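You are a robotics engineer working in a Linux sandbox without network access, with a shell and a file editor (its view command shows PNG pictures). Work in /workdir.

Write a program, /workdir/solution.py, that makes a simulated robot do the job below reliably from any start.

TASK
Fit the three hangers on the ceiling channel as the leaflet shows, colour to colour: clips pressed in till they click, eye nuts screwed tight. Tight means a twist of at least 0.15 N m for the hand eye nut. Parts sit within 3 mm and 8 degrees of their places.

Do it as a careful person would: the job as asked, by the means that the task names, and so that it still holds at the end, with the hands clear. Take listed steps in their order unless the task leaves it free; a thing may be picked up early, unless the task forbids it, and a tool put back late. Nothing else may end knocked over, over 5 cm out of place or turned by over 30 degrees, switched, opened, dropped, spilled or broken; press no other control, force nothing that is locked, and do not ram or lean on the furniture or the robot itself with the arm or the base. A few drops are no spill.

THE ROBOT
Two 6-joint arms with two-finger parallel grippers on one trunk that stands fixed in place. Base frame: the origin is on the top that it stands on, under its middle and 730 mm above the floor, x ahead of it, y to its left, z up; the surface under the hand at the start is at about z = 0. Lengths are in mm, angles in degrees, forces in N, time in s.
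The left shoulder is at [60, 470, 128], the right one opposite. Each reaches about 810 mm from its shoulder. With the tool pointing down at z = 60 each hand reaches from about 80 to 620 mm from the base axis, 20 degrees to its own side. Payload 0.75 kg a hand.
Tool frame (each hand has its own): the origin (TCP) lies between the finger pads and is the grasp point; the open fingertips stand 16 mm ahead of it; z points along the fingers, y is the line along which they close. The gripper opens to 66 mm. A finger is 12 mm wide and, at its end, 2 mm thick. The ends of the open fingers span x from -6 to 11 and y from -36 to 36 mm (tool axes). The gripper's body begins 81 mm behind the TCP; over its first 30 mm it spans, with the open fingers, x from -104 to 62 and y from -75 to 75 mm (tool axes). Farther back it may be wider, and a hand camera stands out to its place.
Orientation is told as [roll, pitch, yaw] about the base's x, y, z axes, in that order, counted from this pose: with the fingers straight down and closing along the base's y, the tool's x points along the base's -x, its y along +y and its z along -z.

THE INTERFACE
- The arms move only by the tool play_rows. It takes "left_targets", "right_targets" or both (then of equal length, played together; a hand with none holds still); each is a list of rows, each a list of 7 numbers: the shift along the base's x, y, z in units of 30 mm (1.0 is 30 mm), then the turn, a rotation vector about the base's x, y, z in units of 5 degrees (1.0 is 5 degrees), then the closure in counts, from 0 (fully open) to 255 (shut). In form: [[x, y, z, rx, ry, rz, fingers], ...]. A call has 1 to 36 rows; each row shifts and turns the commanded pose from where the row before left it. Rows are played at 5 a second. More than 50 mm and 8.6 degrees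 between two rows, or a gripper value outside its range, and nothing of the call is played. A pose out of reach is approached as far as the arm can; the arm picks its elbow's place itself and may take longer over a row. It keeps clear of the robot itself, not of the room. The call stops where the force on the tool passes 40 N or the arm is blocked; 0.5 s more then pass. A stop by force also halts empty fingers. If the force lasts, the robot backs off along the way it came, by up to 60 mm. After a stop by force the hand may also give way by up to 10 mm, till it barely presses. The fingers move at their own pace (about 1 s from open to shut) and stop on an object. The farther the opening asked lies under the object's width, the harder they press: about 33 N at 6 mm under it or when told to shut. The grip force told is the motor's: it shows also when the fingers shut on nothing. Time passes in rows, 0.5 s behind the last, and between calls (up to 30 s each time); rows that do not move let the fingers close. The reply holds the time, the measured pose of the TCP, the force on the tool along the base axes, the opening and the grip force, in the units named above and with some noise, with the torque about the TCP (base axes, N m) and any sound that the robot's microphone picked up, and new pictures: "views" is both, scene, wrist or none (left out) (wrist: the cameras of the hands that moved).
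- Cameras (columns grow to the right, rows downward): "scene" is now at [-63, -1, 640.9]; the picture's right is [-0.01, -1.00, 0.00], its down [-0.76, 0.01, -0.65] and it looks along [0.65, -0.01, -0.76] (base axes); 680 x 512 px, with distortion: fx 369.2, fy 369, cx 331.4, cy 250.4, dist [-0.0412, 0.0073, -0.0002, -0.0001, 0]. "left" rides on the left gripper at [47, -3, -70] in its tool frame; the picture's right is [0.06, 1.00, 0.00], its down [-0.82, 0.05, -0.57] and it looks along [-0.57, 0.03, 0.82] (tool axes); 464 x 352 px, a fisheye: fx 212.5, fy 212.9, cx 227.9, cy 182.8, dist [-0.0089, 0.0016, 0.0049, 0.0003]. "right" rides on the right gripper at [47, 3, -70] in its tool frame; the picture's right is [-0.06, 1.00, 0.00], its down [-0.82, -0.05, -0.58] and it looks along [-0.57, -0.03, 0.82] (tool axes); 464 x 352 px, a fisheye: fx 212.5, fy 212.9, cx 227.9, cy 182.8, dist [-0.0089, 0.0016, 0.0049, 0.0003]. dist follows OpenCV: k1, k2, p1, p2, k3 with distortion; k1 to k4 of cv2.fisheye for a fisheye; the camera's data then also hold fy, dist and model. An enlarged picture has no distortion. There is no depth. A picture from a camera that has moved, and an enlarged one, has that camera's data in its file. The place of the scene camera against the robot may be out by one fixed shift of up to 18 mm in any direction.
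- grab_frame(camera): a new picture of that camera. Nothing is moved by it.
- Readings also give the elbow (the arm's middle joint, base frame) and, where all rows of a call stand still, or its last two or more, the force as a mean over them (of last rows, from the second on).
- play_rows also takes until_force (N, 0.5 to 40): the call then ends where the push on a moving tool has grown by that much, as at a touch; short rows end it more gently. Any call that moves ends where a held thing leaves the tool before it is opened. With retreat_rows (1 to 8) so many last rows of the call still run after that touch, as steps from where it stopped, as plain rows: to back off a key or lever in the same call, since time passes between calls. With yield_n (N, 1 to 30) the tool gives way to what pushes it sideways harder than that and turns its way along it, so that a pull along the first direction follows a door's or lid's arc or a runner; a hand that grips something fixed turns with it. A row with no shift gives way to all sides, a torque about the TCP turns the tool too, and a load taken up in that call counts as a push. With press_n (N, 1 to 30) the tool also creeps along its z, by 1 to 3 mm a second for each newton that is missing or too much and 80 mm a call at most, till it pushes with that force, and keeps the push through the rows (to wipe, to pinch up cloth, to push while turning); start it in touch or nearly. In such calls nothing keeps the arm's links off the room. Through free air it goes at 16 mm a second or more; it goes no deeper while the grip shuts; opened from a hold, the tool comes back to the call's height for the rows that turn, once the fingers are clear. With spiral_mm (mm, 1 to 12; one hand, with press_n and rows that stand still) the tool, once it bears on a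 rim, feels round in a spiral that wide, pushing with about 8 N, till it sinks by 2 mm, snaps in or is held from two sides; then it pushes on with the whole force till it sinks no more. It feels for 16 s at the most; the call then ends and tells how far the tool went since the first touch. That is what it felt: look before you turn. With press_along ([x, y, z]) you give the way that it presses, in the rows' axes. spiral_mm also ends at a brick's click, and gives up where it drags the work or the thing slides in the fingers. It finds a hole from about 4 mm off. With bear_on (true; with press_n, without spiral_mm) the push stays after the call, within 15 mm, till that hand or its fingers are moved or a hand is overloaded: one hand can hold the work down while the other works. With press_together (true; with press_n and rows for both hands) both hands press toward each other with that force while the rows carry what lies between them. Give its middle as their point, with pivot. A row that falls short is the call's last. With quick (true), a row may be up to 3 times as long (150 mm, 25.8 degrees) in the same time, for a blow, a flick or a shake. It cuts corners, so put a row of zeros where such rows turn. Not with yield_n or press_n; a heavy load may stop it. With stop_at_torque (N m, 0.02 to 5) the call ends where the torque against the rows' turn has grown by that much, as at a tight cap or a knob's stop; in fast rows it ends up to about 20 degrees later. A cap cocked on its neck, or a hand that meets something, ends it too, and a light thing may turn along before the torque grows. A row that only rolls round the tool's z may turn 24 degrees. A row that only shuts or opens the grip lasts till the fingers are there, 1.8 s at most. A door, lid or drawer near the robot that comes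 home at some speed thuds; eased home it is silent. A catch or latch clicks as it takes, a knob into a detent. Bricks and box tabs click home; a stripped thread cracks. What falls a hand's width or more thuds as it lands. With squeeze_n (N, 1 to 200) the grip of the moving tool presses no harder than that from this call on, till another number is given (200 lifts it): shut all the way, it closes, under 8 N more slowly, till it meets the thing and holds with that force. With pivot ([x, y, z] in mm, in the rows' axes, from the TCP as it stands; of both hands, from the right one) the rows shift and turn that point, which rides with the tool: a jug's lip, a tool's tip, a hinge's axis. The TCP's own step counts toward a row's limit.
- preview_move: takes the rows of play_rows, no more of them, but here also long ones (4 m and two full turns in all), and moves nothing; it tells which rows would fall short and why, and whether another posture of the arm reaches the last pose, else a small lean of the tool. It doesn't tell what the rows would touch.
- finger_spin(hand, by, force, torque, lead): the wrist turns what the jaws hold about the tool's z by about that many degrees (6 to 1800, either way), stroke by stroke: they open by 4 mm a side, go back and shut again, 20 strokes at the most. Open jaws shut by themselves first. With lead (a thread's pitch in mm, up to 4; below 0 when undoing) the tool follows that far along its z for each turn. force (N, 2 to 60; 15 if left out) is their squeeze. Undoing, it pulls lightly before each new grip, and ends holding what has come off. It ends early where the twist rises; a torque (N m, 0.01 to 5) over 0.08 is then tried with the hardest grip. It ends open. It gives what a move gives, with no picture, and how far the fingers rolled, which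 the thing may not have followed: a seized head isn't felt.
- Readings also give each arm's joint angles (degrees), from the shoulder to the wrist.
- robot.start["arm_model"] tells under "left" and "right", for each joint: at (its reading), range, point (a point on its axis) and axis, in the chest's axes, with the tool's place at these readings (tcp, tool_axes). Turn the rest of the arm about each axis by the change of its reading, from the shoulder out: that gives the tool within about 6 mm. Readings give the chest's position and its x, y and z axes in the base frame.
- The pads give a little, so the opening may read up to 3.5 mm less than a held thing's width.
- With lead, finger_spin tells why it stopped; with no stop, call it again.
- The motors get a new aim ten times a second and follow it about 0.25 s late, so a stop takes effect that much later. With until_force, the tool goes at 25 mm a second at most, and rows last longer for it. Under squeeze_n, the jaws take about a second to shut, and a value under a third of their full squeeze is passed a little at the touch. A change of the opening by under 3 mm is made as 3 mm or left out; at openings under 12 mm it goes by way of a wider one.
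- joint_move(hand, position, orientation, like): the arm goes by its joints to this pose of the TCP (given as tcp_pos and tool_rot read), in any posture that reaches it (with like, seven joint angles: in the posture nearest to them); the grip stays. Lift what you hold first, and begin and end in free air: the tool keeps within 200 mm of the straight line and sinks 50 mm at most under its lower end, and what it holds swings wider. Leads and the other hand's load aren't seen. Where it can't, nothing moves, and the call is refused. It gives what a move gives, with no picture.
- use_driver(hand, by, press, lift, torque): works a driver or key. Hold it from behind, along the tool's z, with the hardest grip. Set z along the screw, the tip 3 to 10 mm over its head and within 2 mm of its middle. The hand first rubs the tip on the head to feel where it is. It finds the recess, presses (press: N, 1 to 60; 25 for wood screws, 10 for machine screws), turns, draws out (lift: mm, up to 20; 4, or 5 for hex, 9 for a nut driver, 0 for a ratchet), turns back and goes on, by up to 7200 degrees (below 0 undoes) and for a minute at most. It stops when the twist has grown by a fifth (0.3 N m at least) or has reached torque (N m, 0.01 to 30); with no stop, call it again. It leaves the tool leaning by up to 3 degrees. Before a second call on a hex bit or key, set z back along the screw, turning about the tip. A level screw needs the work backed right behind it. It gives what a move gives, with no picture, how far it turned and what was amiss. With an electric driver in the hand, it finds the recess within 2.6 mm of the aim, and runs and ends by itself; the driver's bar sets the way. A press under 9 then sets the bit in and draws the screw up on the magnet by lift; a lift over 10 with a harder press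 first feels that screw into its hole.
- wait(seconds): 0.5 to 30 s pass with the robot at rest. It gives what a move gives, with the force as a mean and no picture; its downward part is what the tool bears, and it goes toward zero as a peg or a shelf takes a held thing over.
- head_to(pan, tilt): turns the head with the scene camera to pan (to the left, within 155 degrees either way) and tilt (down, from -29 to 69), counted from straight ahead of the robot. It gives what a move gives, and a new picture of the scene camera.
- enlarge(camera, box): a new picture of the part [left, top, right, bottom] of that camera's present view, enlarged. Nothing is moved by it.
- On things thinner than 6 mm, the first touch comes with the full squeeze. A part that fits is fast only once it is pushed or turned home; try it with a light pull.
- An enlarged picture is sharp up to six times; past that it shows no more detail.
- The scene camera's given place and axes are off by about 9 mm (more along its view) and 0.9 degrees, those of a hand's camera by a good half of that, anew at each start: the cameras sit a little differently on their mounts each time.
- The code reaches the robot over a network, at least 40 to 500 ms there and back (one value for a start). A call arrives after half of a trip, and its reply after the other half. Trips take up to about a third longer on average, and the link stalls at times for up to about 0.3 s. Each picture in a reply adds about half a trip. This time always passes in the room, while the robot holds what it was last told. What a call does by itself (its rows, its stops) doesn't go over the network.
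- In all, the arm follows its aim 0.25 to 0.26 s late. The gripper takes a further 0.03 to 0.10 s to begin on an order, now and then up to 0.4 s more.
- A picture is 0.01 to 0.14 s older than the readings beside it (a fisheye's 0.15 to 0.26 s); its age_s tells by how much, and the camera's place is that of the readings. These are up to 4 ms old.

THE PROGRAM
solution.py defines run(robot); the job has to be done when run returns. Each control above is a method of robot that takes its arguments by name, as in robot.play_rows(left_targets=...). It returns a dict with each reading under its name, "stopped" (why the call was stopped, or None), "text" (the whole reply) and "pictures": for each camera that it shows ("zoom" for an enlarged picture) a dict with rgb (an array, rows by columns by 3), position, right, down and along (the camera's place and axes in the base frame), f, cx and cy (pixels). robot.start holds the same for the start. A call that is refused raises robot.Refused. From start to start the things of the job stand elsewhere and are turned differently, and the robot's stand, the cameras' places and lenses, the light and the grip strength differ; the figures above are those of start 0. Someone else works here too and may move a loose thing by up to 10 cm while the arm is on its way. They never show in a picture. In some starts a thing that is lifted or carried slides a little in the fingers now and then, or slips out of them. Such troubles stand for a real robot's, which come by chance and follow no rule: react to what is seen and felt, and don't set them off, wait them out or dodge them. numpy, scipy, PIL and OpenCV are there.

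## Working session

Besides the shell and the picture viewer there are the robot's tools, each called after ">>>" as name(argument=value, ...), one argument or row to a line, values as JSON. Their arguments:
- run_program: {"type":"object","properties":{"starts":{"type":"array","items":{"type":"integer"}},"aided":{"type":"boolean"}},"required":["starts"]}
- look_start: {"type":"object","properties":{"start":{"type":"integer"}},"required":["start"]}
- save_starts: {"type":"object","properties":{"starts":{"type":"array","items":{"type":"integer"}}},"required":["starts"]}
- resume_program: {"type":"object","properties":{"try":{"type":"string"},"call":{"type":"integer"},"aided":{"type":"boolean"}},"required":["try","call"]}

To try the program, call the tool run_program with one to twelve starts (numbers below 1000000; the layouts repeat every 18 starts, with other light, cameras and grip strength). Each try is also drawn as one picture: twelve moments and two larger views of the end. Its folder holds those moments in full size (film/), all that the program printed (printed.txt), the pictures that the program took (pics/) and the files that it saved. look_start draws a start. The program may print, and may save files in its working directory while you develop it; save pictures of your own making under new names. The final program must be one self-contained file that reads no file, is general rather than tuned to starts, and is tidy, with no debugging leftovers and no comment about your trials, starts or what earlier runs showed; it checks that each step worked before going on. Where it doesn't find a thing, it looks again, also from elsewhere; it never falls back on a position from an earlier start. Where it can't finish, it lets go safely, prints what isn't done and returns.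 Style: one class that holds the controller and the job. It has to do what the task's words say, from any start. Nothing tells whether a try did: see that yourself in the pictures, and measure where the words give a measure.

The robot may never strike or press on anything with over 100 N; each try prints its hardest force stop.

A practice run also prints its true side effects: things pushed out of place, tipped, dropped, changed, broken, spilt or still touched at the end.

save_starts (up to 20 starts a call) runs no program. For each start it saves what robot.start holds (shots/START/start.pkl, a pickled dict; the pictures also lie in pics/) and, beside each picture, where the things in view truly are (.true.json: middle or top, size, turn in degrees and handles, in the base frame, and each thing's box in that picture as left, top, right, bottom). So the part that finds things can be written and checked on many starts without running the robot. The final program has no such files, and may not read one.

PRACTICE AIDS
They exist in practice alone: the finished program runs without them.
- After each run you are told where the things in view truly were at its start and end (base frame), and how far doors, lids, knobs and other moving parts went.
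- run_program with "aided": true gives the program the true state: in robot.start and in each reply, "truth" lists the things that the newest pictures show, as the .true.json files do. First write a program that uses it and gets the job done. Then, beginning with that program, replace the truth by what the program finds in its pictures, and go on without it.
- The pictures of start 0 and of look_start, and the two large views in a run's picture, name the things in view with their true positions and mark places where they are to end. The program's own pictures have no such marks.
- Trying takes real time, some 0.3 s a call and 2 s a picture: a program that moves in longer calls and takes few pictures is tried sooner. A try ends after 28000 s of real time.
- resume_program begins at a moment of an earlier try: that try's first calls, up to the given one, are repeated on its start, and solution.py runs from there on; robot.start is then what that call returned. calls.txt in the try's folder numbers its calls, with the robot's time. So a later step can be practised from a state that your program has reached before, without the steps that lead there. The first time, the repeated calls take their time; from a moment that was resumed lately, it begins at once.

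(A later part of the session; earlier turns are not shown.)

```bash
cd /workdir && sed -n 1,480p src/e_robot.py
```

```text
# ---------------------------------------------------------------- the controller and the job

SLACK = np.array([0.31, 0.5, 0.43, 0.17, 0.12, 0.28])  # how far a moving joint trails its command
DROOP = np.array([0, 0.15, 0.14, 0.7, 0.6, 0])  # how far a joint hangs under its command, per N m of the arm's weight
COMPLIANCE = 0.21  # how far a joint gives way to a push, per N m
ROW_UNITS = np.array([30, 30, 30, 5, 5, 5])
SIDE = {"left": 1, "right": -1}
HOP = 12.0
FIRST_TURN, LAST_TURN = -160.0, 165.0  # where the last joint begins and ends screwing
TIGHT, VERY_TIGHT = 0.3, 0.5  # N m as read, of which the wrist's own friction is about 0.05
SQUEEZE = {"clip": 200, "damper": 9, "nut": 200}
STAND_OFF, HOVER = 45.0, 40.0  # how far from a part the hand looks at it, and how high a held part waits over its place
PEEK = 40.0  # how far the fingers open for the camera to see between them
# How high the hand may travel, and how far it is then drawn in.
CRUISES = ((0, 0), (68, 0), (92, 0), (125, 20), (170, 60), (230, 100), (280, 180))
# Where the right hand looks at the texture to learn its errors: x, y, z, yaw, and lean about its own x and y.
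LESSONS = ((250, -380, 210, 0, 0, 0), (290, -260, 190, 70, 20, 0), (230, -160, 180, 150, 0, 15),
           (250, -120, 170, 40, -20, -30), (210, -200, 170, -50, -25, 0), (290, -330, 160, -110, 0, -20),
           (330, -300, 160, -10, 30, -35))

# Where the right hand looks for parts that the scene camera does not show: x, y and yaw.
LOOKOUTS = ((290, -420, 0), (270, -230, 20), (230, -100, 50), (300, -250, 130), (330, -400, -70), (200, -200, 170))


def eased(length, pace):
    """The distances after each row of a move that speeds up to pace and slows down again."""
    count = 1
    while True:
        rows = np.arange(count)
        speeds = np.minimum(pace, np.minimum(0.2 * (rows + 1), 0.04 * (count - rows) ** 1.6))
        if speeds.sum() >= length:
            return np.cumsum(speeds) * length / speeds.sum()
        count += 1


def look_out(kind, goal, grip):
    """The place for a held part from which the hand's camera sees both the part and its goal."""
    return shifted(goal, (ENTRY[kind] + 22) * EZ - 30 * (goal @ inverse(grip))[:3, 0])


def holding(hand, joints):
    """The command that holds the joints at these angles."""
    return joints - DROOP * gravity_torques(hand, joints)


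class Setback(Exception):
    """A step did not work out."""


class HangerFitter:
    def __init__(self, robot):
        self.robot, self.reading, self.heard = robot, robot.start, ""
        self.arms = {}
        for hand in HANDS:
            arm = self.arms[hand] = Record(closure=0, errors=np.zeros(21), sightings=[], held=None)
            self.take_reading(hand)
            self.guess_command(hand)
            arm.lens = make_view(robot.start["pictures"][hand])
            arm.mount = inverse(forward(hand, arm.joints)) @ arm.lens.told
        self.scene = make_view(robot.start["pictures"]["scene"])
        self.board = self.chart = None
        self.parts, self.seats, self.cloth, self.working = [], {}, [], None
        self.trying, self.shunned, self.doubted = [], [], []
        self.floor = [obstacle(TABLE, room=0.4)]
        self.fixtures = [obstacle(CHEST), obstacle(MAST, pose(position=(-60, 0, 0)))] + [
            obstacle(ARM_FOOT, pose(position=SHOULDER[hand] * [1, 1, 0])) for hand in HANDS]

    # ------------------------------------------------------------ readings and moves

    def call(self, name, **arguments):
        try:
            reply = getattr(self.robot, name)(**arguments)
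        except self.robot.Refused as refusal:
            raise Setback(f"{name} was refused: {refusal}") from None
        self.heard += reply.get("heard") or ""
        if "right_tcp_pos" in reply:
            self.reading = reply
            for hand in HANDS:
                self.take_reading(hand)
        return reply

    def told_tool(self, hand):
        rotation = Rotation.from_euler("xyz", self.reading[hand + "_tool_rot"], degrees=True).as_matrix()
        return pose(rotation @ DOWN, self.reading[hand + "_tcp_pos"])

    def take_reading(self, hand):
        """Updates the joints, which the tool's pose tells more finely than their own readings."""
        coarse = np.delete(self.reading[hand + "_joint angles"], 2) * ([-1, 1, 1, -1, 1, -1] if hand == "left" else 1)
        fine = backward(hand, self.told_tool(hand))
        self.arms[hand].joints = fine if fine is not None and np.abs(fine - coarse).max() < 1.5 else coarse

    def guess_command(self, hand):
        """At the start and after a stop the commanded pose is known only roughly."""
        arm = self.arms[hand]
        arm.command, arm.aim, arm.lead, arm.anchored = self.told_tool(hand), arm.joints, 0, False

    def anchor(self, hand):
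        """Commands a pose just over the tool's, from which the rows can be counted exactly."""
        arm, command = self.arms[hand], shifted(self.told_tool(hand), 6 * EZ)
        self.guess_command(hand)
        try:
            reply = self.call("joint_move", hand=hand, position=command[:3, 3].tolist(),
                              orientation=self.reading[hand + "_tool_rot"], like=self.reading[hand + "_joint angles"])
        except Setback:
            return
        self.guess_command(hand)
        if not reply["stopped"]:
            arm.command, arm.anchored = command, True

    def tool(self, hand):
        return true_tool(hand, self.arms[hand].errors, self.arms[hand].joints)

    def opening(self, hand):
        return self.reading[hand + "_grip_width"]

    def send(self, hand, aims, **options):
        """Plays commanded joint angles as rows, in the steps that the robot resolves, and gives the last reply."""
        arm = self.arms[hand]
        for first in range(0, len(aims), 36):
            rows, command = [], arm.command
            for aim in aims[first:first + 36]:
                step = gap(command, forward(hand, aim))
                step = np.r_[step[:3].round(1), step[3:].round(2)]
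                rows.append((step / ROW_UNITS).tolist() + [arm.closure])
                command = nudged(command, step)
            reply = self.call("play_rows", **{hand + "_targets": rows}, **options)
            arm.command, arm.aim, arm.lead = command, aim, 0
            if reply["stopped"]:
                self.guess_command(hand)
                self.log("STOPPED", reply["stopped"], reply[hand + "_force"], reply[hand + "_moment"])
                if arm.held and "left the tool" in reply["stopped"]:
                    self.lose(hand)
                if "stop_at_torque" not in options:
                    raise Setback(reply["stopped"])
                break
        return reply

    def follow(self, hand, path, pace=0.8):
        """Eases through joint angles, making up for each joint's droop and for its slack in the way that it goes."""
        arm = self.arms[hand]
        if np.abs(holding(hand, arm.joints) - arm.aim).max() > 2.5:
            self.send(hand, np.linspace(arm.aim, holding(hand, arm.joints), 9)[1:])
        path = np.vstack([arm.joints, path])
        dense, leads = [path[0]], [np.zeros(6)]
        for a, b in zip(path, path[1:]):
            count = int(np.abs(b - a).max() / 4) + 1
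            dense += [a + (b - a) * (i + 1) / count for i in range(count)]
            share = np.clip((b - a) / 0.06, -1, 1)
            leads += [SLACK * share + leads[-1] * (1 - np.abs(share)) * 0.5] * count
        poses = [forward(hand, q) for q in dense]
        steps = np.array([gap(a, b) for a, b in zip(poses, poses[1:])])
        sizes = np.max([norm(steps[:, :3]) / 40, norm(steps[:, 3:]) / 6.5, np.abs(np.diff(dense, axis=0)).max(1) / 12], 0)
        lengths = np.r_[0, np.cumsum(sizes + 1e-6)]
        times = eased(lengths[-1], pace)
        wanted = np.array([np.interp(times, lengths, column) for column in np.transpose(dense)]).T
        aims = [holding(hand, q) + leads[i] for q, i in zip(wanted, np.searchsorted(lengths, times - 1e-9))]
        self.send(hand, aims + aims[-1:])
        arm.lead = leads[-1]
        if norm(gap(self.told_tool(hand), poses[-1])[:3]) > 20:
            arm.anchored = False
            raise Setback("the arm does not get where it is sent")

    def slopes(self, hand, tip):
        """How a frame that rides on the tool moves for a degree of each joint."""
        arm, at = self.arms[hand], self.tool(hand) @ tip
        return np.array([gap(at, true_tool(hand, arm.errors, arm.joints + 0.1 * e) @ tip) * 10 for e in np.eye(6)]).T

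    def remedy(self, hand, tip, step):
        """The change of the joints that makes a small step; the first joint is too coarse for that."""
        weights = np.array([1, 1, 1, 0.6, 0.6, 0.6])
        return np.r_[0, np.linalg.lstsq(self.slopes(hand, tip)[:, 1:] * weights[:, None], step * weights, rcond=None)[0]]

    def hop(self, hand, joints, tip):
        """Rises a little and comes down to joint angles with the joints sliding, so that friction acts alike each time."""
        slopes, rise = self.slopes(hand, tip) * np.c_[[1, 1, 1, 1.5, 1.5, 1.5]], np.array([0.0, -1, -1, 0, 0, 0])
        level = np.delete(slopes, 2, 0)
        rise[3:5] = -np.linalg.lstsq(level[:, 3:5], level @ rise, rcond=None)[0]
        rise *= HOP / (slopes @ rise)[2]
        sweep = np.where(np.abs(rise) < 0.6, [0, 0, 0, 0.6, 0.6, 0] * np.where(rise < 0, -1, 1), 0)
        lead = SLACK * np.sign(rise + sweep)
        left = joints - self.arms[hand].joints
        end = holding(hand, joints) + np.where(lead, 0, SLACK * np.sign(left) * (np.abs(left) > 0.15))
        top = end + rise + sweep + lead
        down = [end - lead + share * rise + max(2 * share - 1, 0) * sweep for share in np.linspace(5 / 6, 0, 6)]
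        self.send(hand, [(self.arms[hand].aim + top) / 2, top, top] + down + down[-1:])
        self.arms[hand].lead = -lead

    def settle(self, hand, goal, tip=np.eye(4), within=1.0, height=1.2, tries=5):
        """Hops till a frame that rides on the tool lands within so many mm of a pose; gives the joint angles to ask for."""
        arm, joints = self.arms[hand], self.joints_at(hand, goal @ inverse(tip))
        for count in range(tries):
            if abs(joints[0] - arm.joints[0]) < 0.3:
                joints = joints + self.remedy(hand, tip, self.slopes(hand, tip)[:, 0] * (joints[0] - arm.joints[0]))
                joints[0] = arm.joints[0]
            self.hop(hand, joints, tip)
            error, bearing = gap(self.tool(hand) @ tip, goal), self.reading[hand + "_force"][2]
            self.log("  hop", error, self.reading[hand + "_force"])
            if bearing > 4.5 and error[2] < 0.3:
                goal, error[2] = shifted(goal, (0.3 - error[2]) * EZ), 0.15 * bearing
            joints = joints + self.remedy(hand, tip, error) / (1 + 0.4 * min(count, 2))
            joints[0] = arm.joints[0]
            if norm(error[:2]) < within and abs(error[2]) < height:
                break
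        return joints

    def joints_at(self, hand, tool):
        joints = joints_for(hand, self.arms[hand].errors, tool)
        if joints is None:
            raise Setback("a place is out of reach")
        return joints

    def line(self, hand, goal, pace=0.4):
        """Moves the tool straight to a true pose."""
        start = self.tool(hand)
        step = gap(start, goal)
        count = int(max(norm(step[:3]) / 15, norm(step[3:]) / 6)) + 1
        path = [self.joints_at(hand, nudged(start, step * (i + 1) / count)) for i in range(count)]
        self.follow(hand, path, pace)

    def grip(self, hand, opening, **options):
        arm = self.arms[hand]
        if np.any(arm.lead):
            self.send(hand, [arm.aim - arm.lead])
        arm.closure = int(round(255 * (1 - np.clip(opening / FULL_OPENING, 0, 1))))
        for _ in range(4):
            reply = self.send(hand, [arm.aim] * 2, **options)
            if opening or reply[hand + "_grasp_force"] > 4:
                break

    # ------------------------------------------------------------ planning

    def things(self, but=None):
        loose = [obstacle(SHAPES[part.kind], part.place) for part in self.parts if part is not but]
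        return self.cloth + self.fixtures + loose

    def moving_points(self, hand, joints):
        """The points of an arm and of what it holds, and the room that they need."""
        arm = self.arms[hand]
        points, needs = arm_points(hand, joints + arm.errors[3:9], self.opening(hand))
        points = points + arm.errors[:3]
        if arm.held:
            load = carry(true_tool(hand, arm.errors, joints) @ arm.held.grip, corners_of(SHAPES[arm.held.kind]))
            points, needs = np.vstack([points, load]), np.r_[needs, np.zeros(len(load))]
        return points, needs

    def travel(self, hand, goal):
        """Moves the tool to a pose on the lowest way that keeps well clear of everything; a load is carried low."""
        arm = self.arms[hand]
        if not arm.anchored:
            self.anchor(hand)
        start, end = arm.joints, self.joints_at(hand, goal)
        things = self.floor + self.things(but=arm.held)
        far = norm(gap(self.tool(hand), goal)[:3]) > 90 or np.abs(end - start).max() > 60

        def between(a, b, spacing):
            return np.linspace(a, b, int(np.abs(b - a) @ [1, 1, 1, 0.4, 0.4, 0.25] / spacing) + 2)

        def room(*path):
            return min(clearance(things, *self.moving_points(hand, q))
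                       for a, b in zip(path, path[1:]) for q in between(a, b, 2.5))

        middle = between(start, end, 10)
        lows = np.array([self.moving_points(hand, q)[0][:, 2].min() for q in middle])
        ends, ways = [min(room(q, q), 20) - 2 for q in (start, end)], []
        for height, pull in CRUISES[far * (2 - bool(arm.held)):]:
            lifts = np.maximum(np.linspace(lows[0], lows[-1], len(lows)), height) - lows
            path = [raised(hand, q, lift, pull) for q, lift in zip(middle, lifts)]
            spare = min(room(start, path[0]) - ends[0], room(path[-1], end) - ends[1], room(*path) - (18 if far else min(ends)))
            fall = 0.15 * max(height - 92, 0) * bool(arm.held)
            ways.append((spare > -14, min(spare, 0) - fall, path + [end]))
            if spare >= 0:
                break
        free, _, path = max(ways, key=lambda way: way[:2])
        self.log("  travel", hand, len(ways), [round(w[1], 1) for w in ways], np.round(ends, 1), end, bool(arm.held))
        if not free:
            raise Setback("there is no free way")
        self.follow(hand, path)

    def ranked(self, choices, things, keep=0.004, sink=0.0, worst=np.inf):
        """The choices of hand, hold and place that leave the hand room to come and go, the best first.

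        Keep is the cost of each degree that the joints have to move, and no choice costs more than worst without it."""
        waiting, good = [], []
        for choice in choices:
            arm = self.arms[choice.hand]
            choice.tool = choice.place @ choice.hold.tool
            choice.joints = joints_for(choice.hand, arm.errors, choice.tool)
            if joint_margin(choice.joints) > 1:
                choice.cost += choice.hold.cost + 0.15 * max(20 - joint_margin(choice.joints), 0)
                choice.cost += 1.5 * sum(failed.hand == choice.hand and np.abs(failed.joints - choice.joints).max() < 10
                                         for failed in self.shunned)
                choice.effort = keep * np.abs(choice.joints - arm.joints).sum()
                waiting += [choice] * bool(choice.cost < worst)

        def total(each):
            return each.cost + each.effort

        waiting.sort(key=total, reverse=True)
        while waiting or good:
            good.sort(key=total, reverse=True)
            if good and (not waiting or total(good[-1]) <= total(waiting[-1])):
                yield good.pop()
                continue
            choice = waiting.pop()
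            room = self.room_for(choice, things, sink)
            choice.cost += 0.8 * max(5 - room, 0)
            if room > -1.5 and choice.cost < worst:
                good.append(choice)

    def room_for(self, choice, things, sink):
        hand, errors, least = choice.hand, self.arms[choice.hand].errors, np.inf
        for back, up in ((0, 0), (12, 0), (27, 0), (STAND_OFF, 0), (0, HOVER)):
            tool, opening = shifted(backed(choice.tool, back), up * EZ), choice.hold.opening or PEEK * (back == STAND_OFF)
            joints = joints_for(hand, errors, tool)
            if joint_margin(joints) < 1 or np.abs(joints - choice.joints).max() > 45:
                return -np.inf
            points, needs = arm_points(hand, joints + errors[3:9], opening)
            points = points + (tool - forward(hand, joints + errors[3:9]))[:3, 3]
            if least < -1.5 or clearance(self.floor, points - sink * EZ, needs, 1) < 0:
                return -np.inf
            least = min(least, clearance(things, points, needs, 6))
        return least

    def fitted(self, colour):
        return [part for kind in SHAPES for part in self.parts if (part.kind, part.on) == (kind, colour)]

    def target(self, kind, colour):
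        """Where a part is to end on the hanger of a colour."""
        below = self.fitted(colour)
        return (below[0].place if below else self.seats[colour]) @ pose(position=STACK[kind] * EZ)

    def reaches_down(self, hand, point):
        tool = pointing_down(point, heading(point - SHOULDER[hand]))
        return joint_margin(joints_for(hand, self.arms[hand].errors, tool)) > 6

    def free_spots(self, part, things, hand, target, takers):
        """Flat, free spots, each with its cost, where a hand may leave a part on its way to a target for one of the takers."""
        origin, up, spots = centre_of(part), (GRIP_HEIGHT[part.kind] + STAND_OFF) * EZ, []
        for spot in carry(self.board, grid(np.arange(-238, 110, 28), np.arange(-385, 386, 35), 0)).reshape(-1, 3):
            spot[2] = ground(self.board, spot)
            stretch, way = norm(spot - SHOULDER[hand]), norm(spot - origin)
            if stretch > 680 or way < 40 or abs(beyond_board(self.board, spot)) <= 32:
                continue
            reach = min((norm(spot - SHOULDER[h]) for h in takers if self.reaches_down(h, spot + up)), default=None)
            if reach and clearance(things, spot[None] + 12 * EZ, most=35) > 34:
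                strain = max(reach - 500, 0) / 60 + max(stretch - 600, 0) / 60
                spots.append(((way + norm(spot - target)) / 150 + strain + cramp(things, spot), spot))
        return sorted(spots, key=lambda each: each[0])[:24]

    def goals(self, kind, colour, hand, grasp):
        """The ways in which a part may be turned on its hanger when a hand holds it so."""
        target, errors = self.target(kind, colour), self.arms[hand].errors
        joints = joints_for(hand, errors, target @ grasp.tool)
        if joints is None:
            return []
        yaws = {"clip": (0, 180), "damper": range(0, 360, 30), "nut": (joints[5] - FIRST_TURN,)}[kind]
        goals = [target @ pose(turn(EZ, yaw)) for yaw in yaws]
        looks = [joints_for(hand, errors, look_out(kind, goal, inverse(grasp.tool)) @ grasp.tool) for goal in goals]
        return [(0.1 * max(20 - joint_margin(q), 0), goal) for goal, q in zip(goals, looks) if joint_margin(q) > 3]

    def plan_among(self, things, part, colour, keep, worst, stage_count=3):
        """How to take a part, and where to: to its hanger, or else stood up on a free spot, or else laid on one."""
        sink = np.clip(clearance(self.floor, carry(part.place, corners_of(SHAPES[part.kind]))) + 0.4, -4, 2)

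        def stages():
            yield fitting_holds(part), None
            target = self.target(part.kind, colour)[:3, 3]
            hands = [h for h in HANDS if self.reaches_down(h, target + (GRIP_HEIGHT[part.kind] + STAND_OFF) * EZ)]
            spots, holds = {h: self.free_spots(part, things, h, target, hands) for h in HANDS}, moving_holds(part)
            for rotation, usable in ((np.eye(3), list(filter(stands_up, holds))), (part.place[:3, :3], holds)):
                yield usable, {h: places_on(part.kind, rotation, spots[h]) for h in HANDS}

        for stage, (holds, places) in enumerate(islice(stages(), stage_count)):
            picks = [Record(hand=hand, hold=grasp, place=part.place, cost=0) for hand in HANDS for grasp in holds]
            for pick in islice(self.ranked(picks, things, keep, sink, worst), 12 if stage else 40):
                ends = places[pick.hand] if stage else self.goals(part.kind, colour, pick.hand, pick.hold)
                drops = [Record(hand=pick.hand, hold=pick.hold, place=place, cost=cost) for cost, place in ends]
                for drop in islice(self.ranked(drops, things), 30):
                    if stage < 2 or self.plan_among(things, Record(kind=part.kind, place=drop.place), colour, 0, worst, 2):
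                        self.log("plan", part.kind, colour, "stage", stage, pick.hand, "%.1f %.1f" % (pick.cost, drop.cost), pick.joints.round(), drop.joints.round(), drop.place[:3, 3].round(), "w", pick.hold.width)
                        self.trying = [pick, drop]
                        return Record(hand=pick.hand, hold=pick.hold, tool=pick.tool, goal=drop.place,
                                      action="move" if stage else "fit")
        return None

    def shove_ways(self, part, things):
        """The level ways in which a part can be pushed into the open, each with its cost."""
        corners, middle = carry(part.place, corners_of(SHAPES[part.kind])), centre_of(part)
        on_table = corners[:, 2].min() < BOARD_TOP - 7

        def straying(point):
            return np.maximum(np.abs(carry(inverse(self.board), point)[:2] - (-65, 0)) - (175, 385), 0).sum()

        for way in circle(8) @ self.board[:3, :3].T:
            spot = middle + SHOVE * way
            spot[2], beyond = ground(self.board, spot), beyond_board(self.board, spot)
            if (beyond < beyond_board(self.board, middle) - 5 if on_table else beyond > -10) or straying(spot) > straying(middle) + 5:
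                continue
            rooms = [clearance(things, corners + share * SHOVE * way, most=3) for share in (0, 0.5, 1)]
            if min(rooms) > rooms[0] - 2:
                yield cramp(things, spot) + (0.15 if on_table else 0.03) * max(50 - abs(beyond), 0) + 0.05 * straying(spot), way

    def plan_shove(self, things, part, keep):
        """How to push a part out of a tight place with the shut fingertips."""
        tips = [hold(spin, lean, lean / 12, 16, 0, 0, flip, lean / 25)
                for spin in range(0, 360, 30) for lean, flip in ((0, 0), (25, 0), (25, 180))]
        starts = [Record(hand=hand, hold=tip, place=pose(position=start), cost=cost + risk, step=length * way)
                  for cost, way in self.shove_ways(part, things) for start, length, risk in finger_paths(part, way)
                  if ground(self.board, np.linspace(start, start + length * way, 5), 6).max() < start[2]
                  and clearance(things, start[None]) > 0 for hand in HANDS for tip in tips]
        for start in self.ranked(starts, things + [obstacle(SHAPES[part.kind], part.place, 1)], keep):
            further = [Record(hand=start.hand, hold=start.hold, place=shifted(start.place, share * start.step), cost=0)
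                       for share in (0.5, 1)]
            if len(list(self.ranked(further, things))) == len(further):
                self.log("plan", part.kind, None, "shove", 3, start.hand, "%.1f" % start.cost, start.joints.round(), start.step.round(), start.place[:3, 3].round())
                self.trying = [start]
                return Record(hand=start.hand, hold=start.hold, tool=start.tool, goal=further[-1].tool, action="shove")
        return None

    def plan(self, part, colour, under_way=False):
        """A plan with an easy grasp, else with a fair one, else a shove, and at the last any that may brush the cloth."""
        things, keep = self.things(but=part), 0.1 if under_way else 0.004
        return (self.plan_among(things, part, colour, keep, 8.5 if under_way else 6.5)
                or self.plan_among(things, part, colour, keep, 11.5 if under_way else 10)
                or self.plan_shove(things, part, keep)
                or self.plan_among(things[len(self.cloth):], part, colour, keep, np.inf)
                or self.plan_shove(things[len(self.cloth):], part, keep))

    # ------------------------------------------------------------ looking

    def enlarge(self, camera, box):
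        return make_view(self.call("enlarge", camera=camera, box=[int(x) for x in box])["pictures"]["zoom"])

    def scene_tiles(self, region, zoom):
        """Enlarged pictures of the scene camera that together show the points of a region."""
        pixels = np.clip(project(self.scene, region), 0, self.scene.size)
        size, low, high = self.scene.size / zoom, pixels.min(0), pixels.max(0)
        counts = np.maximum(np.ceil((high - low - size) / (0.88 * size)), 0).astype(int) + 1
        corners = [np.linspace(a, b - s, n) if n > 1 else [(a + b - s) / 2]
                   for a, b, s, n in zip(low, high, size, counts)]
        views = []
        for corner in grid(*corners, 0).reshape(-1, 3)[:, :2]:
            corner = np.clip(corner, 0, self.scene.size - size)
            if (np.abs(pixels - corner - size / 2) <= size / 2).all(1).any():
                views.append(self.enlarge("scene", np.r_[corner, corner + size]))
                views[-1].pose = self.scene.pose
        return views

    def scene_views(self, board):
        region = carry(board, grid(np.linspace(-280, 215, 9), np.linspace(-500, 540, 15), 0)).reshape(-1, 3)
        return self.scene_tiles(region, 1000 / self.scene.focal[0])

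    def survey(self):
        """Finds the board and the marks, corrects the scene camera by the board and maps the texture on and round it."""
        for pan, tilt in ((-8, 56), (10, 50), (-28, 50), (-8, 66)):
            self.scene = make_view(self.call("head_to", pan=pan, tilt=tilt)["pictures"]["scene"])
            board, clearness = find_board([self.scene])
            views = self.scene_views(board) if clearness > 0.3 else None
            if views and camera_from_board(views, board) > 0.8:
                self.seats = find_seats(views, board)
                if len(self.seats) == len(COLOURS):
                    break
        else:
            raise Setback("the channel with its three marks is not to be seen")
        self.log("survey", pan, tilt, [carry(inverse(board), x[:3, 3])[1].round() for x in self.seats.values()])
        self.scene.pose, self.board, self.chart = views[0].pose, board, make_map(views, board)
        self.floor.append(obstacle(BOARD, board, 0.4))
        self.fixtures += [obstacle(CHANNEL, board), obstacle(PEGS, board, 1.5),
                          obstacle(LEAFLET, find_leaflet(self.scene, board), 4)]

    def screens(self, parts):
        """The known things that are not to be taken for a loose part in a picture."""
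        feet = [([rod(105, 0, 150)], pose(position=SHOULDER[hand] * [1, 1, 0]), None) for hand in HANDS]
        marks = [(SEAT[:1], seat, colour) for colour, seat in self.seats.items()]
        return [(CHANNEL, self.board, None)] + feet + marks + [(SHAPES[p.kind], p.place, p.colour) for p in parts]

    def missing(self, parts):
        wanted = [(kind, None if kind == "nut" else colour) for kind in SHAPES for colour in COLOURS]
```

```bash
cd /workdir && sed -n 480,1001p src/e_robot.py
```

```text
        wanted = [(kind, None if kind == "nut" else colour) for kind in SHAPES for colour in COLOURS]
        for part in parts:
            wanted.remove((part.kind, part.colour))
        return wanted

    def scan(self, views):
        """Finds the loose parts and the cloth anew. A part that does not show is taken to be hidden where it was."""
        before, fitted = self.parts, [part for part in self.parts if part.on]
        self.parts = fitted + find_parts(views, self.board, self.missing(fitted), self.screens(fitted), self.doubted)
        for part in before:
            if (part.kind, part.colour) in self.missing(self.parts) and all(
                    norm(centre_of(part) - centre_of(other)) > 25 for other in self.parts):
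                self.parts.append(part)
        self.cloth = [obstacle(shape, self.board, 0) for shape in find_cloth(views, self.board)]
        self.log("scan", *["%s %s %s %d %.2f%s;" % (p.kind, p.colour, centre_of(p).round()[:2], tilt_of(p.place), p.fit, " OLD" * any(p is q for q in before)) for p in self.parts if not p.on])

    def search(self, kind, colour):
        """Looks for a missing part from elsewhere, with the hands' cameras."""
        for hand, (x, y, yaw) in product(HANDS, LOOKOUTS):
            if any(part.kind == kind and part.colour in (colour, None) and not part.on for part in self.parts):
                break
            self.use(hand)
            self.grip(hand, FULL_OPENING)
            self.travel(hand, pointing_down((x, -SIDE[hand] * y, 215), -SIDE[hand] * yaw))
            self.sight(hand)
            width = self.arms[hand].lens.size[0]
            views = [self.hand_view(hand, (left, 0, left + 240, 240)) for left in (width / 2 - 200, width / 2 - 40)]
            self.parts += find_parts(views, self.board, self.missing(self.parts), self.screens(self.parts), self.doubted)
            self.log("search", hand, x, y, self.missing(self.parts), view=views[0])

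    def camera(self, hand):
        arm = self.arms[hand]
        return self.tool(hand) @ true_mount(arm.mount, arm.errors)

    def hand_view(self, hand, box=None):
        if box is None:
            view = make_view(self.call("grab_frame", camera=hand)["pictures"][hand])
        else:
            view = self.enlarge(hand, box)
        view.pose = self.camera(hand)
        view.hidden = finger_mask(view, self.tool(hand), self.opening(hand))
        return view

    def sight(self, hand):
        """Finds the hand camera's true pose from the texture, and learns the arm's errors from it."""
        arm, view = self.arms[hand], self.hand_view(hand)
        expected = view.pose  #DEV
        spread = locate_camera(self.chart, view, lost=len(arm.sightings) < 4)
        if spread is not None:
            weight = np.linalg.cholesky(np.linalg.inv(spread + SIGHTING_NOISE)).T
            arm.sightings.append(Record(joints=arm.joints, torques=gravity_torques(hand, arm.joints),
                                        camera=view.pose, weight=weight))
            arm.errors = fit_errors(hand, arm.mount, arm.sightings, arm.errors)
            self.log("sight", hand, gap(expected, view.pose), gap(self.camera(hand), view.pose))
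        view.pose = self.camera(hand)
        return spread is not None

    def close_view(self, hand, points, margin=8.0):
        """An enlarged picture of the hand camera that shows points and so many mm round them."""
        lens = self.arms[hand].lens
        lens.pose = self.camera(hand)
        pixels = project(lens, points)
        low, high = pixels.min(0), pixels.max(0)
        half = (high - low).max() / 2 + margin * lens.focal[0] / norm(points - lens.pose[:3, 3]).min()
        half = np.clip(half, 40, 130)
        middle = np.clip((low + high) / 2, half, lens.size - half)
        return self.hand_view(hand, np.r_[middle - half, middle + half])

    def forget(self, part):
        self.parts = [other for other in self.parts if other is not part]

    def lose(self, hand):
        arm = self.arms[hand]
        part, arm.held = arm.held, None
        self.forget(part)
        raise Setback(f"the {part.kind} has slipped out of the fingers")

    def inspect(self, hand, part):
        """Finds a part's place anew from near by."""
        self.sight(hand)
        view = self.close_view(hand, carry(part.place, corners_of(SHAPES[part.kind])), 18)
        others = self.screens([other for other in self.parts if other is not part])
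        found = best_part([view] + part.views, close_up([view], centre_of(part)), part.kind, part.colour, self.board, others, part.place)
        self.log("inspect", part.kind, centre_of(found) - centre_of(part), "tilt %.1f fit %.2f" % (tilt_of(found.place), found.fit), view=view, shapes=[(SHAPES[part.kind], found.place)])
        if found.fit < 0.36:
            self.forget(part)
            self.doubted.append(centre_of(part))
            raise Setback(f"the {part.kind} is no longer where it was seen")
        part.place = found.place

    def measure_grip(self, hand):
        """Finds how the held part sits between the fingers."""
        part, tool = self.arms[hand].held, self.tool(hand)
        shape = SHAPES[part.kind]
        view = self.close_view(hand, carry(tool @ part.grip, corners_of(shape)), 10)
        view.pose = inverse(tool) @ view.pose
        grip, share = find_grip(shape, part.colour, part.grip, view)
        self.log("grip", part.kind, gap(part.grip, grip), "%.2f" % share, view=view, shapes=[(shape, grip)], prior=part.grip, kind=part.kind, colour=part.colour)
        if share < 0.45:
            raise Setback(f"the {part.kind} does not show between the fingers as it should")
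        part.grip = grip

    def measure_hanger(self, hand, colour, count):
        """The place of a hanger with so many parts, or of its seat if there are none; None if it does not show so."""
        shape, place = (hanger_shape(count), self.fitted(colour)[0].place) if count else (SEAT, self.seats[colour])
        view = self.close_view(hand, carry(place, corners_of(shape if count else shape[:1])), 8 if count else 16)
        held = [(SHAPES[part.kind], self.tool(hand) @ part.grip) for part in [self.arms[hand].held] if part]
        spread = np.array([3, 3, 1 if count else 0.15, 0.2, 0.2, 1])
        found, share = fit_edges(shape, place, [view], spread, (3, 2, 1.2, 0.8, 0.5), held)
        self.log("hanger", count, gap(place, found), round(share, 2), view=view, shapes=[(shape, found)], count=count, prior=place, held=held)
        return found if share > 0.45 else None

    # ------------------------------------------------------------ handling

    def park(self, hand):
        self.travel(hand, pointing_down((270, 540 * SIDE[hand], 280)))

    def learn(self, hand):
        """Looks at the texture from several poses, which tells where the hand truly is."""
        mirror = np.array([1, -SIDE[hand], 1])
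        for x, y, z, yaw, roll, pitch in LESSONS:
            yaw, roll = yaw * mirror[1], roll * mirror[1]
            self.travel(hand, pose(turn(EZ, yaw) @ turn((roll, pitch, 0)) @ DOWN, mirror * (x, y, z)))
            self.sight(hand)
        if len(self.arms[hand].sightings) < 4:
            raise Setback(f"the {hand} hand's camera does not find its place")

    def use(self, hand):
        """Makes a hand the working one, with the other out of its way."""
        if self.working != hand:
            if self.working:
                self.park(self.working)
            self.working = hand
            if len(self.arms[hand].sightings) < 4:
                self.learn(hand)

    def approach(self, part, colour, plan):
        """Brings a hand before a part, and gives the plan that still holds when it has looked from there."""
        for _ in range(4):
            if plan is None:
                raise Setback(f"a {part.kind} lies where no hand can take it")
            hand, ready = plan.hand, backed(plan.tool, STAND_OFF)
            self.use(hand)
            self.grip(hand, plan.hold.opening or PEEK)
            self.travel(hand, ready)
            self.inspect(hand, part)
            plan = self.plan(part, colour, under_way=True)
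            if plan and plan.hand == hand:
                step = gap(ready, backed(plan.tool, STAND_OFF))
                if norm(step[:3]) < 14 and norm(step[3:]) < 14:
                    return plan
        raise Setback(f"the {part.kind} does not show in one place")

    def reach_in(self, hand, tool, grasp):
        self.grip(hand, grasp.opening)
        self.line(hand, backed(tool, 30))
        self.line(hand, backed(tool, 5), 0.3)
        self.settle(hand, tool)

    def shove(self, plan):
        self.reach_in(plan.hand, plan.tool, plan.hold)
        self.line(plan.hand, plan.goal, 0.15)
        self.log("shoved", gap(self.tool(plan.hand), plan.goal), self.reading[plan.hand + "_force"])
        self.line(plan.hand, backed(plan.goal, STAND_OFF), 0.3)
        self.shunned += self.trying
        self.look_again()

    def close_on(self, hand, part, tool, grasp):
        """Closes the fingers on a part from the tool's pose before it."""
        self.reach_in(hand, tool, grasp)
        self.grip(hand, 0, squeeze_n=SQUEEZE[part.kind])
        self.log("closed", self.opening(hand), self.reading[hand + "_grasp_force"], gap(self.tool(hand), tool))
        part.hold, part.grip = grasp, inverse(grasp.tool)
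        part.grip[[0, 2], 3] += carry(inverse(self.tool(hand)), tool[:3, 3])[[0, 2]]
        if not self.holds(hand, part):
            self.release(hand, part)
            raise Setback(f"the fingers did not close on the {part.kind} as they should")

    def holds(self, hand, part):
        return -4.5 < self.opening(hand) - part.hold.width < 2.5

    def pick(self, part, plan):
        self.close_on(plan.hand, part, plan.tool, plan.hold)
        self.arms[plan.hand].held = part
        self.line(plan.hand, shifted(self.tool(plan.hand), HOVER * EZ))
        self.check_hold(plan.hand)

    def check_hold(self, hand):
        part = self.arms[hand].held
        if self.opening(hand) < 2.5:
            self.lose(hand)
        if not self.holds(hand, part):
            raise Setback(f"the {part.kind} has slipped in the fingers")

    def bring(self, hand, place):
        """Carries the held part to a place in the air, and measures how it is held there."""
        part = self.arms[hand].held
        self.travel(hand, place @ inverse(part.grip))
        self.check_hold(hand)
        self.sight(hand)
        self.measure_grip(hand)

    def height_over(self, hand, goal):
        return (self.tool(hand) @ self.arms[hand].held.grip)[2, 3] - goal[2, 3]

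    def press(self, hand, force):
        """Strains the joints so that the tool bears straight down with about that force."""
        arm = self.arms[hand]
        links, change = link_poses(hand, arm.joints), (self.reading[hand + "_force"] - force * EZ) * [0.5, 0.5, 1]
        torques = [np.cross(links[-1][:3, 3] - link[:3, 3], change) @ link[:3, :3] @ axis / 1000
                   for link, axis in zip(links, AXES)]
        self.send(hand, np.linspace(arm.aim, arm.aim + COMPLIANCE * np.array(torques), 3)[1:])
        self.log("  press", force, self.tool(hand)[:3, 3], self.reading[hand + "_force"], self.reading.get("heard") or "")

    def meets(self, hand, force, within):
        """Whether the tool, pushed down with a light force, is held within so many mm."""
        start = self.tool(hand)[2, 3]
        for count in range(8):
            before = self.tool(hand)[2, 3]
            self.press(hand, force)
            height, borne = self.tool(hand)[2, 3], self.reading[hand + "_force"][2] / force
            if abs(height - start) > within:
                break
            if abs(height - before) < 0.6 and borne > 0.7:
                return True
            if abs(height - start) < 3 and borne < 0.4 and count > 2:
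                self.arms[hand].anchored = False
                raise Setback("the arm does not go down")
        return False

    def spin(self, hand, to, rate, **options):
        """Turns the tool about its own z, till the last joint reads so many degrees."""
        aim = self.arms[hand].aim
        angles = np.linspace(aim[5], to, int(abs(to - aim[5]) / rate) + 2)[1:]
        return self.send(hand, [np.r_[aim[:5], angle] for angle in angles], **options)

    def release(self, hand, part):
        self.arms[hand].held = None
        self.grip(hand, part.hold.opening)
        self.line(hand, backed(self.tool(hand), STAND_OFF), 0.3)

    def set_down(self, hand, place, above=3.0):
        """Lowers the held part from over a place till it bears on the ground, and lets go."""
        part = self.arms[hand].held
        self.line(hand, shifted(place, above * EZ) @ inverse(part.grip), 0.3)
        if not any(self.meets(hand, 5, above + 10) for _ in range(3)):
            raise Setback(f"the {part.kind} does not come to bear on the ground")
        self.press(hand, 0)
        part.place, part.views = self.tool(hand) @ part.grip, []
        self.log("set down", gap(place, part.place))
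        self.release(hand, part)

    def put_away(self, hand):
        """Sets the held part down, upright if it can be, on a free spot near by. Its grip need not be known well."""
        part = self.arms[hand].held
        at, things = self.tool(hand) @ part.grip, self.things(but=part)
        grasp = Record(tool=inverse(part.grip), opening=part.hold.opening, cost=0)
        spots = self.free_spots(Record(kind=part.kind, place=at), things, hand, at[:3, 3], [hand])
        for rotation in (np.eye(3), at[:3, :3])[not stands_up(grasp):]:
            drops = [Record(hand=hand, hold=grasp, place=place, cost=cost) for cost, place in places_on(part.kind, rotation, spots)]
            for drop in islice(self.ranked(drops, things, 0.03), 1):
                self.trying = [drop]
                self.travel(hand, shifted(drop.tool, HOVER * EZ))
                return self.set_down(hand, drop.place, 18)
        raise Setback(f"there is no free spot for the {part.kind}")

    # ------------------------------------------------------------ fitting

    def aim(self, hand, goal, colour):
        """Measures the held part and its hanger from beside it, and brings it over its place; gives that place."""
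        part, below = self.arms[hand].held, self.fitted(colour)
        self.bring(hand, look_out(part.kind, goal, part.grip))
        axis = part.grip[:3, 2]
        off_axis = norm(np.cross(part.grip[:3, 3] + GRIP_HEIGHT[part.kind] * axis, axis))
        if angle_between(axis, -EZ) > (4 if part.kind == "nut" else 8) or off_axis > (3 if part.kind == "nut" else 6):
            raise Setback(f"the {part.kind} sits askew in the fingers")
        found = self.measure_hanger(hand, colour, len(below))
        if found is None:
            raise Setback(f"the {colour} hanger does not look as it should")
        goal = found @ inverse(below[0].place if below else self.seats[colour]) @ goal
        self.line(hand, shifted(goal, (ENTRY[part.kind] + HOP) * EZ) @ inverse(part.grip))
        return goal

    def entries(self, hand, goal, colour):
        """Sets the held part on its hanger again and again, feeling round; gives its place whenever it goes in."""
        part = self.arms[hand].held
        entry = ENTRY[part.kind]
        for radius in (1.0, 2.0):
            place = self.aim(hand, goal, colour)
            joints = self.settle(hand, shifted(place, (entry + 4) * EZ), part.grip, 0.8, 2, 4)
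            for offset in np.vstack([np.zeros((2, 3)), radius * circle(4) @ goal[:3, :3].T]):
                self.hop(hand, joints + self.remedy(hand, part.grip, np.r_[offset - 6 * EZ, 0, 0, 0]), part.grip)
                miss = gap(self.tool(hand) @ part.grip, shifted(place, offset))
                self.log("  attempt", offset, miss, self.reading[hand + "_force"])
                joints = joints + 0.4 * self.remedy(hand, part.grip, miss * [1, 1, 0, 0, 0, 0])
                self.meets(hand, 5, self.height_over(hand, place) - entry + 5)
                self.log("  height", round(self.height_over(hand, place) - entry, 1))
                if self.height_over(hand, place) < entry - 2.7:
                    yield shifted(place, offset)
                    self.line(hand, shifted(place, (entry + 4) * EZ) @ inverse(part.grip), 0.2)
                    self.line(hand, shifted(place, (entry + 6) * EZ) @ inverse(part.grip))
                else:
                    self.press(hand, 0)
            self.line(hand, shifted(self.tool(hand), 20 * EZ))
        raise Setback(f"the {part.kind} does not go on")

    def fit_clip(self, hand, goal, colour):
        """Presses the held clip into the channel till it clicks, and then a little harder."""
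        part, self.heard = self.arms[hand].held, ""
        for place in self.entries(hand, goal, colour):
            self.line(hand, shifted(place, 2 * EZ) @ inverse(part.grip), 0.2)
            self.log("down", gap(place, self.tool(hand) @ part.grip))
            for force in (8, 14, 18, 22, 25, 28, 31, 33):
                self.press(hand, force)
                if "snap" in self.heard or "click" in self.heard:
                    part.on, part.place = colour, shifted(place, self.height_over(hand, place) * EZ)
                    self.log("clicked", force, gap(place, self.tool(hand) @ part.grip))
                    self.press(hand, min(force + 3, 33))
                    self.press(hand, 0)
                    return self.release(hand, part)
            self.press(hand, 0)

    def fit_damper(self, hand, goal, colour):
        """Slides the held damper down the stud into the clip's cup."""
        part = self.arms[hand].held
        place = next(self.entries(hand, goal, colour))
        for height in (22, 15, 8, 1):
            self.line(hand, shifted(place, height * EZ) @ inverse(part.grip), 0.2)
            self.log("down", gap(place, self.tool(hand) @ part.grip), self.reading[hand + "_force"])
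            if self.reading[hand + "_force"][2] > 9:
                break
        self.meets(hand, 5, 8)
        self.press(hand, 0)
        part.place = place
        self.release(hand, part)
        for pushes_left in (2, 1, 0):
            if self.measure_hanger(hand, colour, 2) is not None:
                part.on = colour
                return
            if pushes_left:
                self.push_damper(hand, place @ part.hold.tool)
        self.forget(part)
        raise Setback("the damper is not in its cup")

    def push_damper(self, hand, tool):
        """Pushes a damper down with the fingertips, one on each side of the stud."""
        self.line(hand, backed(tool, 62))
        self.grip(hand, 14)
        for height in range(54, 11, -6):
            self.line(hand, backed(tool, height), 0.2)
            if self.reading[hand + "_force"][2] > 12:
                break
        self.line(hand, backed(tool, 62))
        self.grip(hand, 50)

    def fit_nut(self, hand, goal, colour):
        """Sets the held nut on the stud and screws it tight. It is not pulled at, which would lift the channel."""
        part = self.arms[hand].held
        part.place = next(self.entries(hand, goal, colour))
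        part.on, part.tight, self.arms[hand].held = colour, False, None
        self.tighten(hand, part)

    def tighten(self, hand, part):
        """Screws the nut between the fingers on by half turns, and then in short steps till it is tight."""
        arm, bears, width, twist = self.arms[hand], False, self.opening(hand), 0.0
        for _ in range(50):
            if arm.joints[5] > LAST_TURN - 8:
                self.press(hand, 0)
                self.grip(hand, 46)
                self.spin(hand, arm.joints[5] - 180, 20)
                over = pointing_down(part.place[:3, 3] + 68 * EZ, heading(-self.tool(hand)[:3, 0]))
                self.settle(hand, over, within=1.5, height=2, tries=3)
                self.grip(hand, 0)
                if not self.holds(hand, part):
                    break
                self.press(hand, 3)
            if bears:
                self.spin(hand, arm.aim[5] + 6, 3)
            stopped = not bears and self.spin(hand, LAST_TURN, 12, stop_at_torque=0.15)["stopped"]
            before, twist, prised = twist, self.reading[hand + "_moment"][2], self.opening(hand) - width
            part.place = pose(turn(EZ, heading(self.tool(hand)[:3, 0])), part.place[:3, 3])
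            self.log("twist", round(arm.joints[5]), twist, self.opening(hand), gap(part.place, self.tool(hand))[:3], self.reading[hand + "_force"])
            if bears and twist > TIGHT and (prised > 2.2 or before > TIGHT and (prised > 1.3 or twist > VERY_TIGHT)):
                part.tight = True
                self.log("tight", hand=hand)
                self.spin(hand, arm.aim[5] - 3, 3)
                break
            bears = bears or bool(stopped) or twist > 0.14
        self.press(hand, 0)
        self.release(hand, part)
        part.tight = part.tight and self.measure_nut(hand, part)
        if not part.tight:
            raise Setback("the nut is not tight on its stud yet")

    def measure_nut(self, hand, part):
        """Whether a nut stands on its stud; finds anew how it is turned."""
        view = self.close_view(hand, carry(part.place, corners_of(SHAPES["nut"])), 10)
        spread, reaches = np.array([2, 2, 2, 0.5, 0.5, 5]), (3, 2, 1.2, 0.8, 0.5)
        fits = [fit_edges(SHAPES["nut"], part.place @ pose(turn(EZ, yaw)), [view], spread, reaches) for yaw in range(-75, 91, 15)]
        found, share = max(fits, key=lambda fit: fit[1])
        self.log("nut", gap(part.place, found), round(share, 2), np.round([f[1] for f in fits], 2), view=view, shapes=[(SHAPES["nut"], found)], prior=part.place)
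        part.place = pose(turn(EZ, heading(found[:3, 0])), part.place[:3, 3])
        return share > 0.36

    def retighten(self, part):
        """Looks at a nut that was put on its stud, takes hold of it again and screws it tight."""
        for has_looked in (False, True):
            picks = [Record(hand=hand, hold=grasp, place=part.place, cost=0) for hand in HANDS for grasp in fitting_holds(part)]
            pick = next(self.ranked(picks, self.things(but=part)), None)
            if pick is None:
                raise Setback("no hand reaches the nut")
            self.use(pick.hand)
            self.grip(pick.hand, pick.hold.opening)
            self.travel(pick.hand, backed(pick.tool, STAND_OFF))
            self.sight(pick.hand)
            if not has_looked and not self.measure_nut(pick.hand, part):
                self.forget(part)
                raise Setback("the nut is not on its stud")
        self.close_on(pick.hand, part, pick.tool, pick.hold)
        self.tighten(pick.hand, part)

    # ------------------------------------------------------------ the job

    def note(self, step, setback):
        """Tells of a setback, and makes the poses that led to it less likely to be chosen again."""
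        print(f"{step}: {setback}")
        self.shunned, self.trying = self.shunned + self.trying, []

    def is_done(self, kind, colour):
        return any(part.kind == kind and (kind != "nut" or part.tight) for part in self.fitted(colour))

    def choose(self, kind, colour):
        """A loose part for the hanger of a colour, and a plan for it; a shove only if no other part will do."""
        def loose():
            return [part for part in self.parts if part.kind == kind and part.colour in (colour, None) and not part.on]

        if not loose():
            self.search(kind, colour)
        shoves = []
        for part in sorted(loose(), key=lambda p: (tilt_of(p.place) > 45, norm(centre_of(p) - self.seats[colour][:3, 3]))):
            plan = self.plan(part, colour)
            if plan and plan.action != "shove":
                return part, plan
            shoves += [(part, plan)] * bool(plan)
        if not shoves:
            raise Setback(f"no {kind} is to be seen where a hand can take it")
        return shoves[0]

    def fit(self, kind, colour):
        """Fits one part, first standing it up or moving it where it can be taken from above."""
        if len(self.fitted(colour)) == len(SHAPES):
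            return self.retighten(self.fitted(colour)[-1])
        for _ in range(6):
            part, plan = self.choose(kind, colour)
            plan = self.approach(part, colour, plan)
            if plan.action == "shove":
                self.shove(plan)
                continue
            self.pick(part, plan)
            if plan.action == "fit":
                fitting = {"clip": self.fit_clip, "damper": self.fit_damper, "nut": self.fit_nut}[kind]
                return fitting(plan.hand, plan.goal, colour)
            self.bring(plan.hand, shifted(plan.goal, HOVER * EZ))
            self.set_down(plan.hand, plan.goal)
        raise Setback(f"the {kind} does not come to stand where it can be taken")

    def withdraw(self):
        """Lets go safely of what the working hand holds, and takes the hand out of the way."""
        hand = self.working
        for _ in range(3 * bool(hand)):
            arm = self.arms[hand]
            part = arm.held
            try:
                if part and not part.on:
                    self.follow(hand, [raised(hand, arm.joints, HOVER, 0)], 0.3)
                    if self.opening(hand) < 2.5:
                        self.lose(hand)
                    self.put_away(hand)
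                elif part or self.reading[hand + "_grasp_force"] > 3 and self.opening(hand) > 2.5:
                    arm.held = None
                    self.grip(hand, self.opening(hand) + 20)
                if self.tool(hand)[2, 3] < 170:
                    self.follow(hand, [raised(hand, arm.joints, HOVER, 0)], 0.3)
                return self.park(hand)
            except Setback as setback:
                self.note("drawing back", setback)
                self.anchor(hand)

    def look_again(self):
        self.withdraw()
        self.scan(self.scene_views(self.board))

    def fit_all(self, kind):
        """Fits a kind of part on every hanger, coming back to those that gave trouble."""
        for colour in COLOURS * 6:
            if not self.is_done(kind, colour):
                try:
                    self.fit(kind, colour)
                    self.log("DONE", kind, colour)
                except Setback as setback:
                    self.note(f"{colour} {kind}", setback)
                    self.log("SETBACK", kind, colour, setback)
                    self.look_again()
        if not all(self.is_done(kind, colour) for colour in COLOURS):
            raise Setback(f"not every {kind} could be fitted")

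    def run(self):
        try:
            for hand in HANDS:
                self.park(hand)
            self.survey()
            for kind in SHAPES:
                self.look_again()
                self.fit_all(kind)
        except Setback as setback:
            print(f"stopping: {setback}")
        self.withdraw()
        left = [f"{colour} {kind}" for kind in SHAPES for colour in COLOURS if not self.is_done(kind, colour)]
        print("not done: " + ", ".join(left) if left else "all three hangers are fitted and their nuts are tight")

    def log(self, *a, **k):
        pass
```

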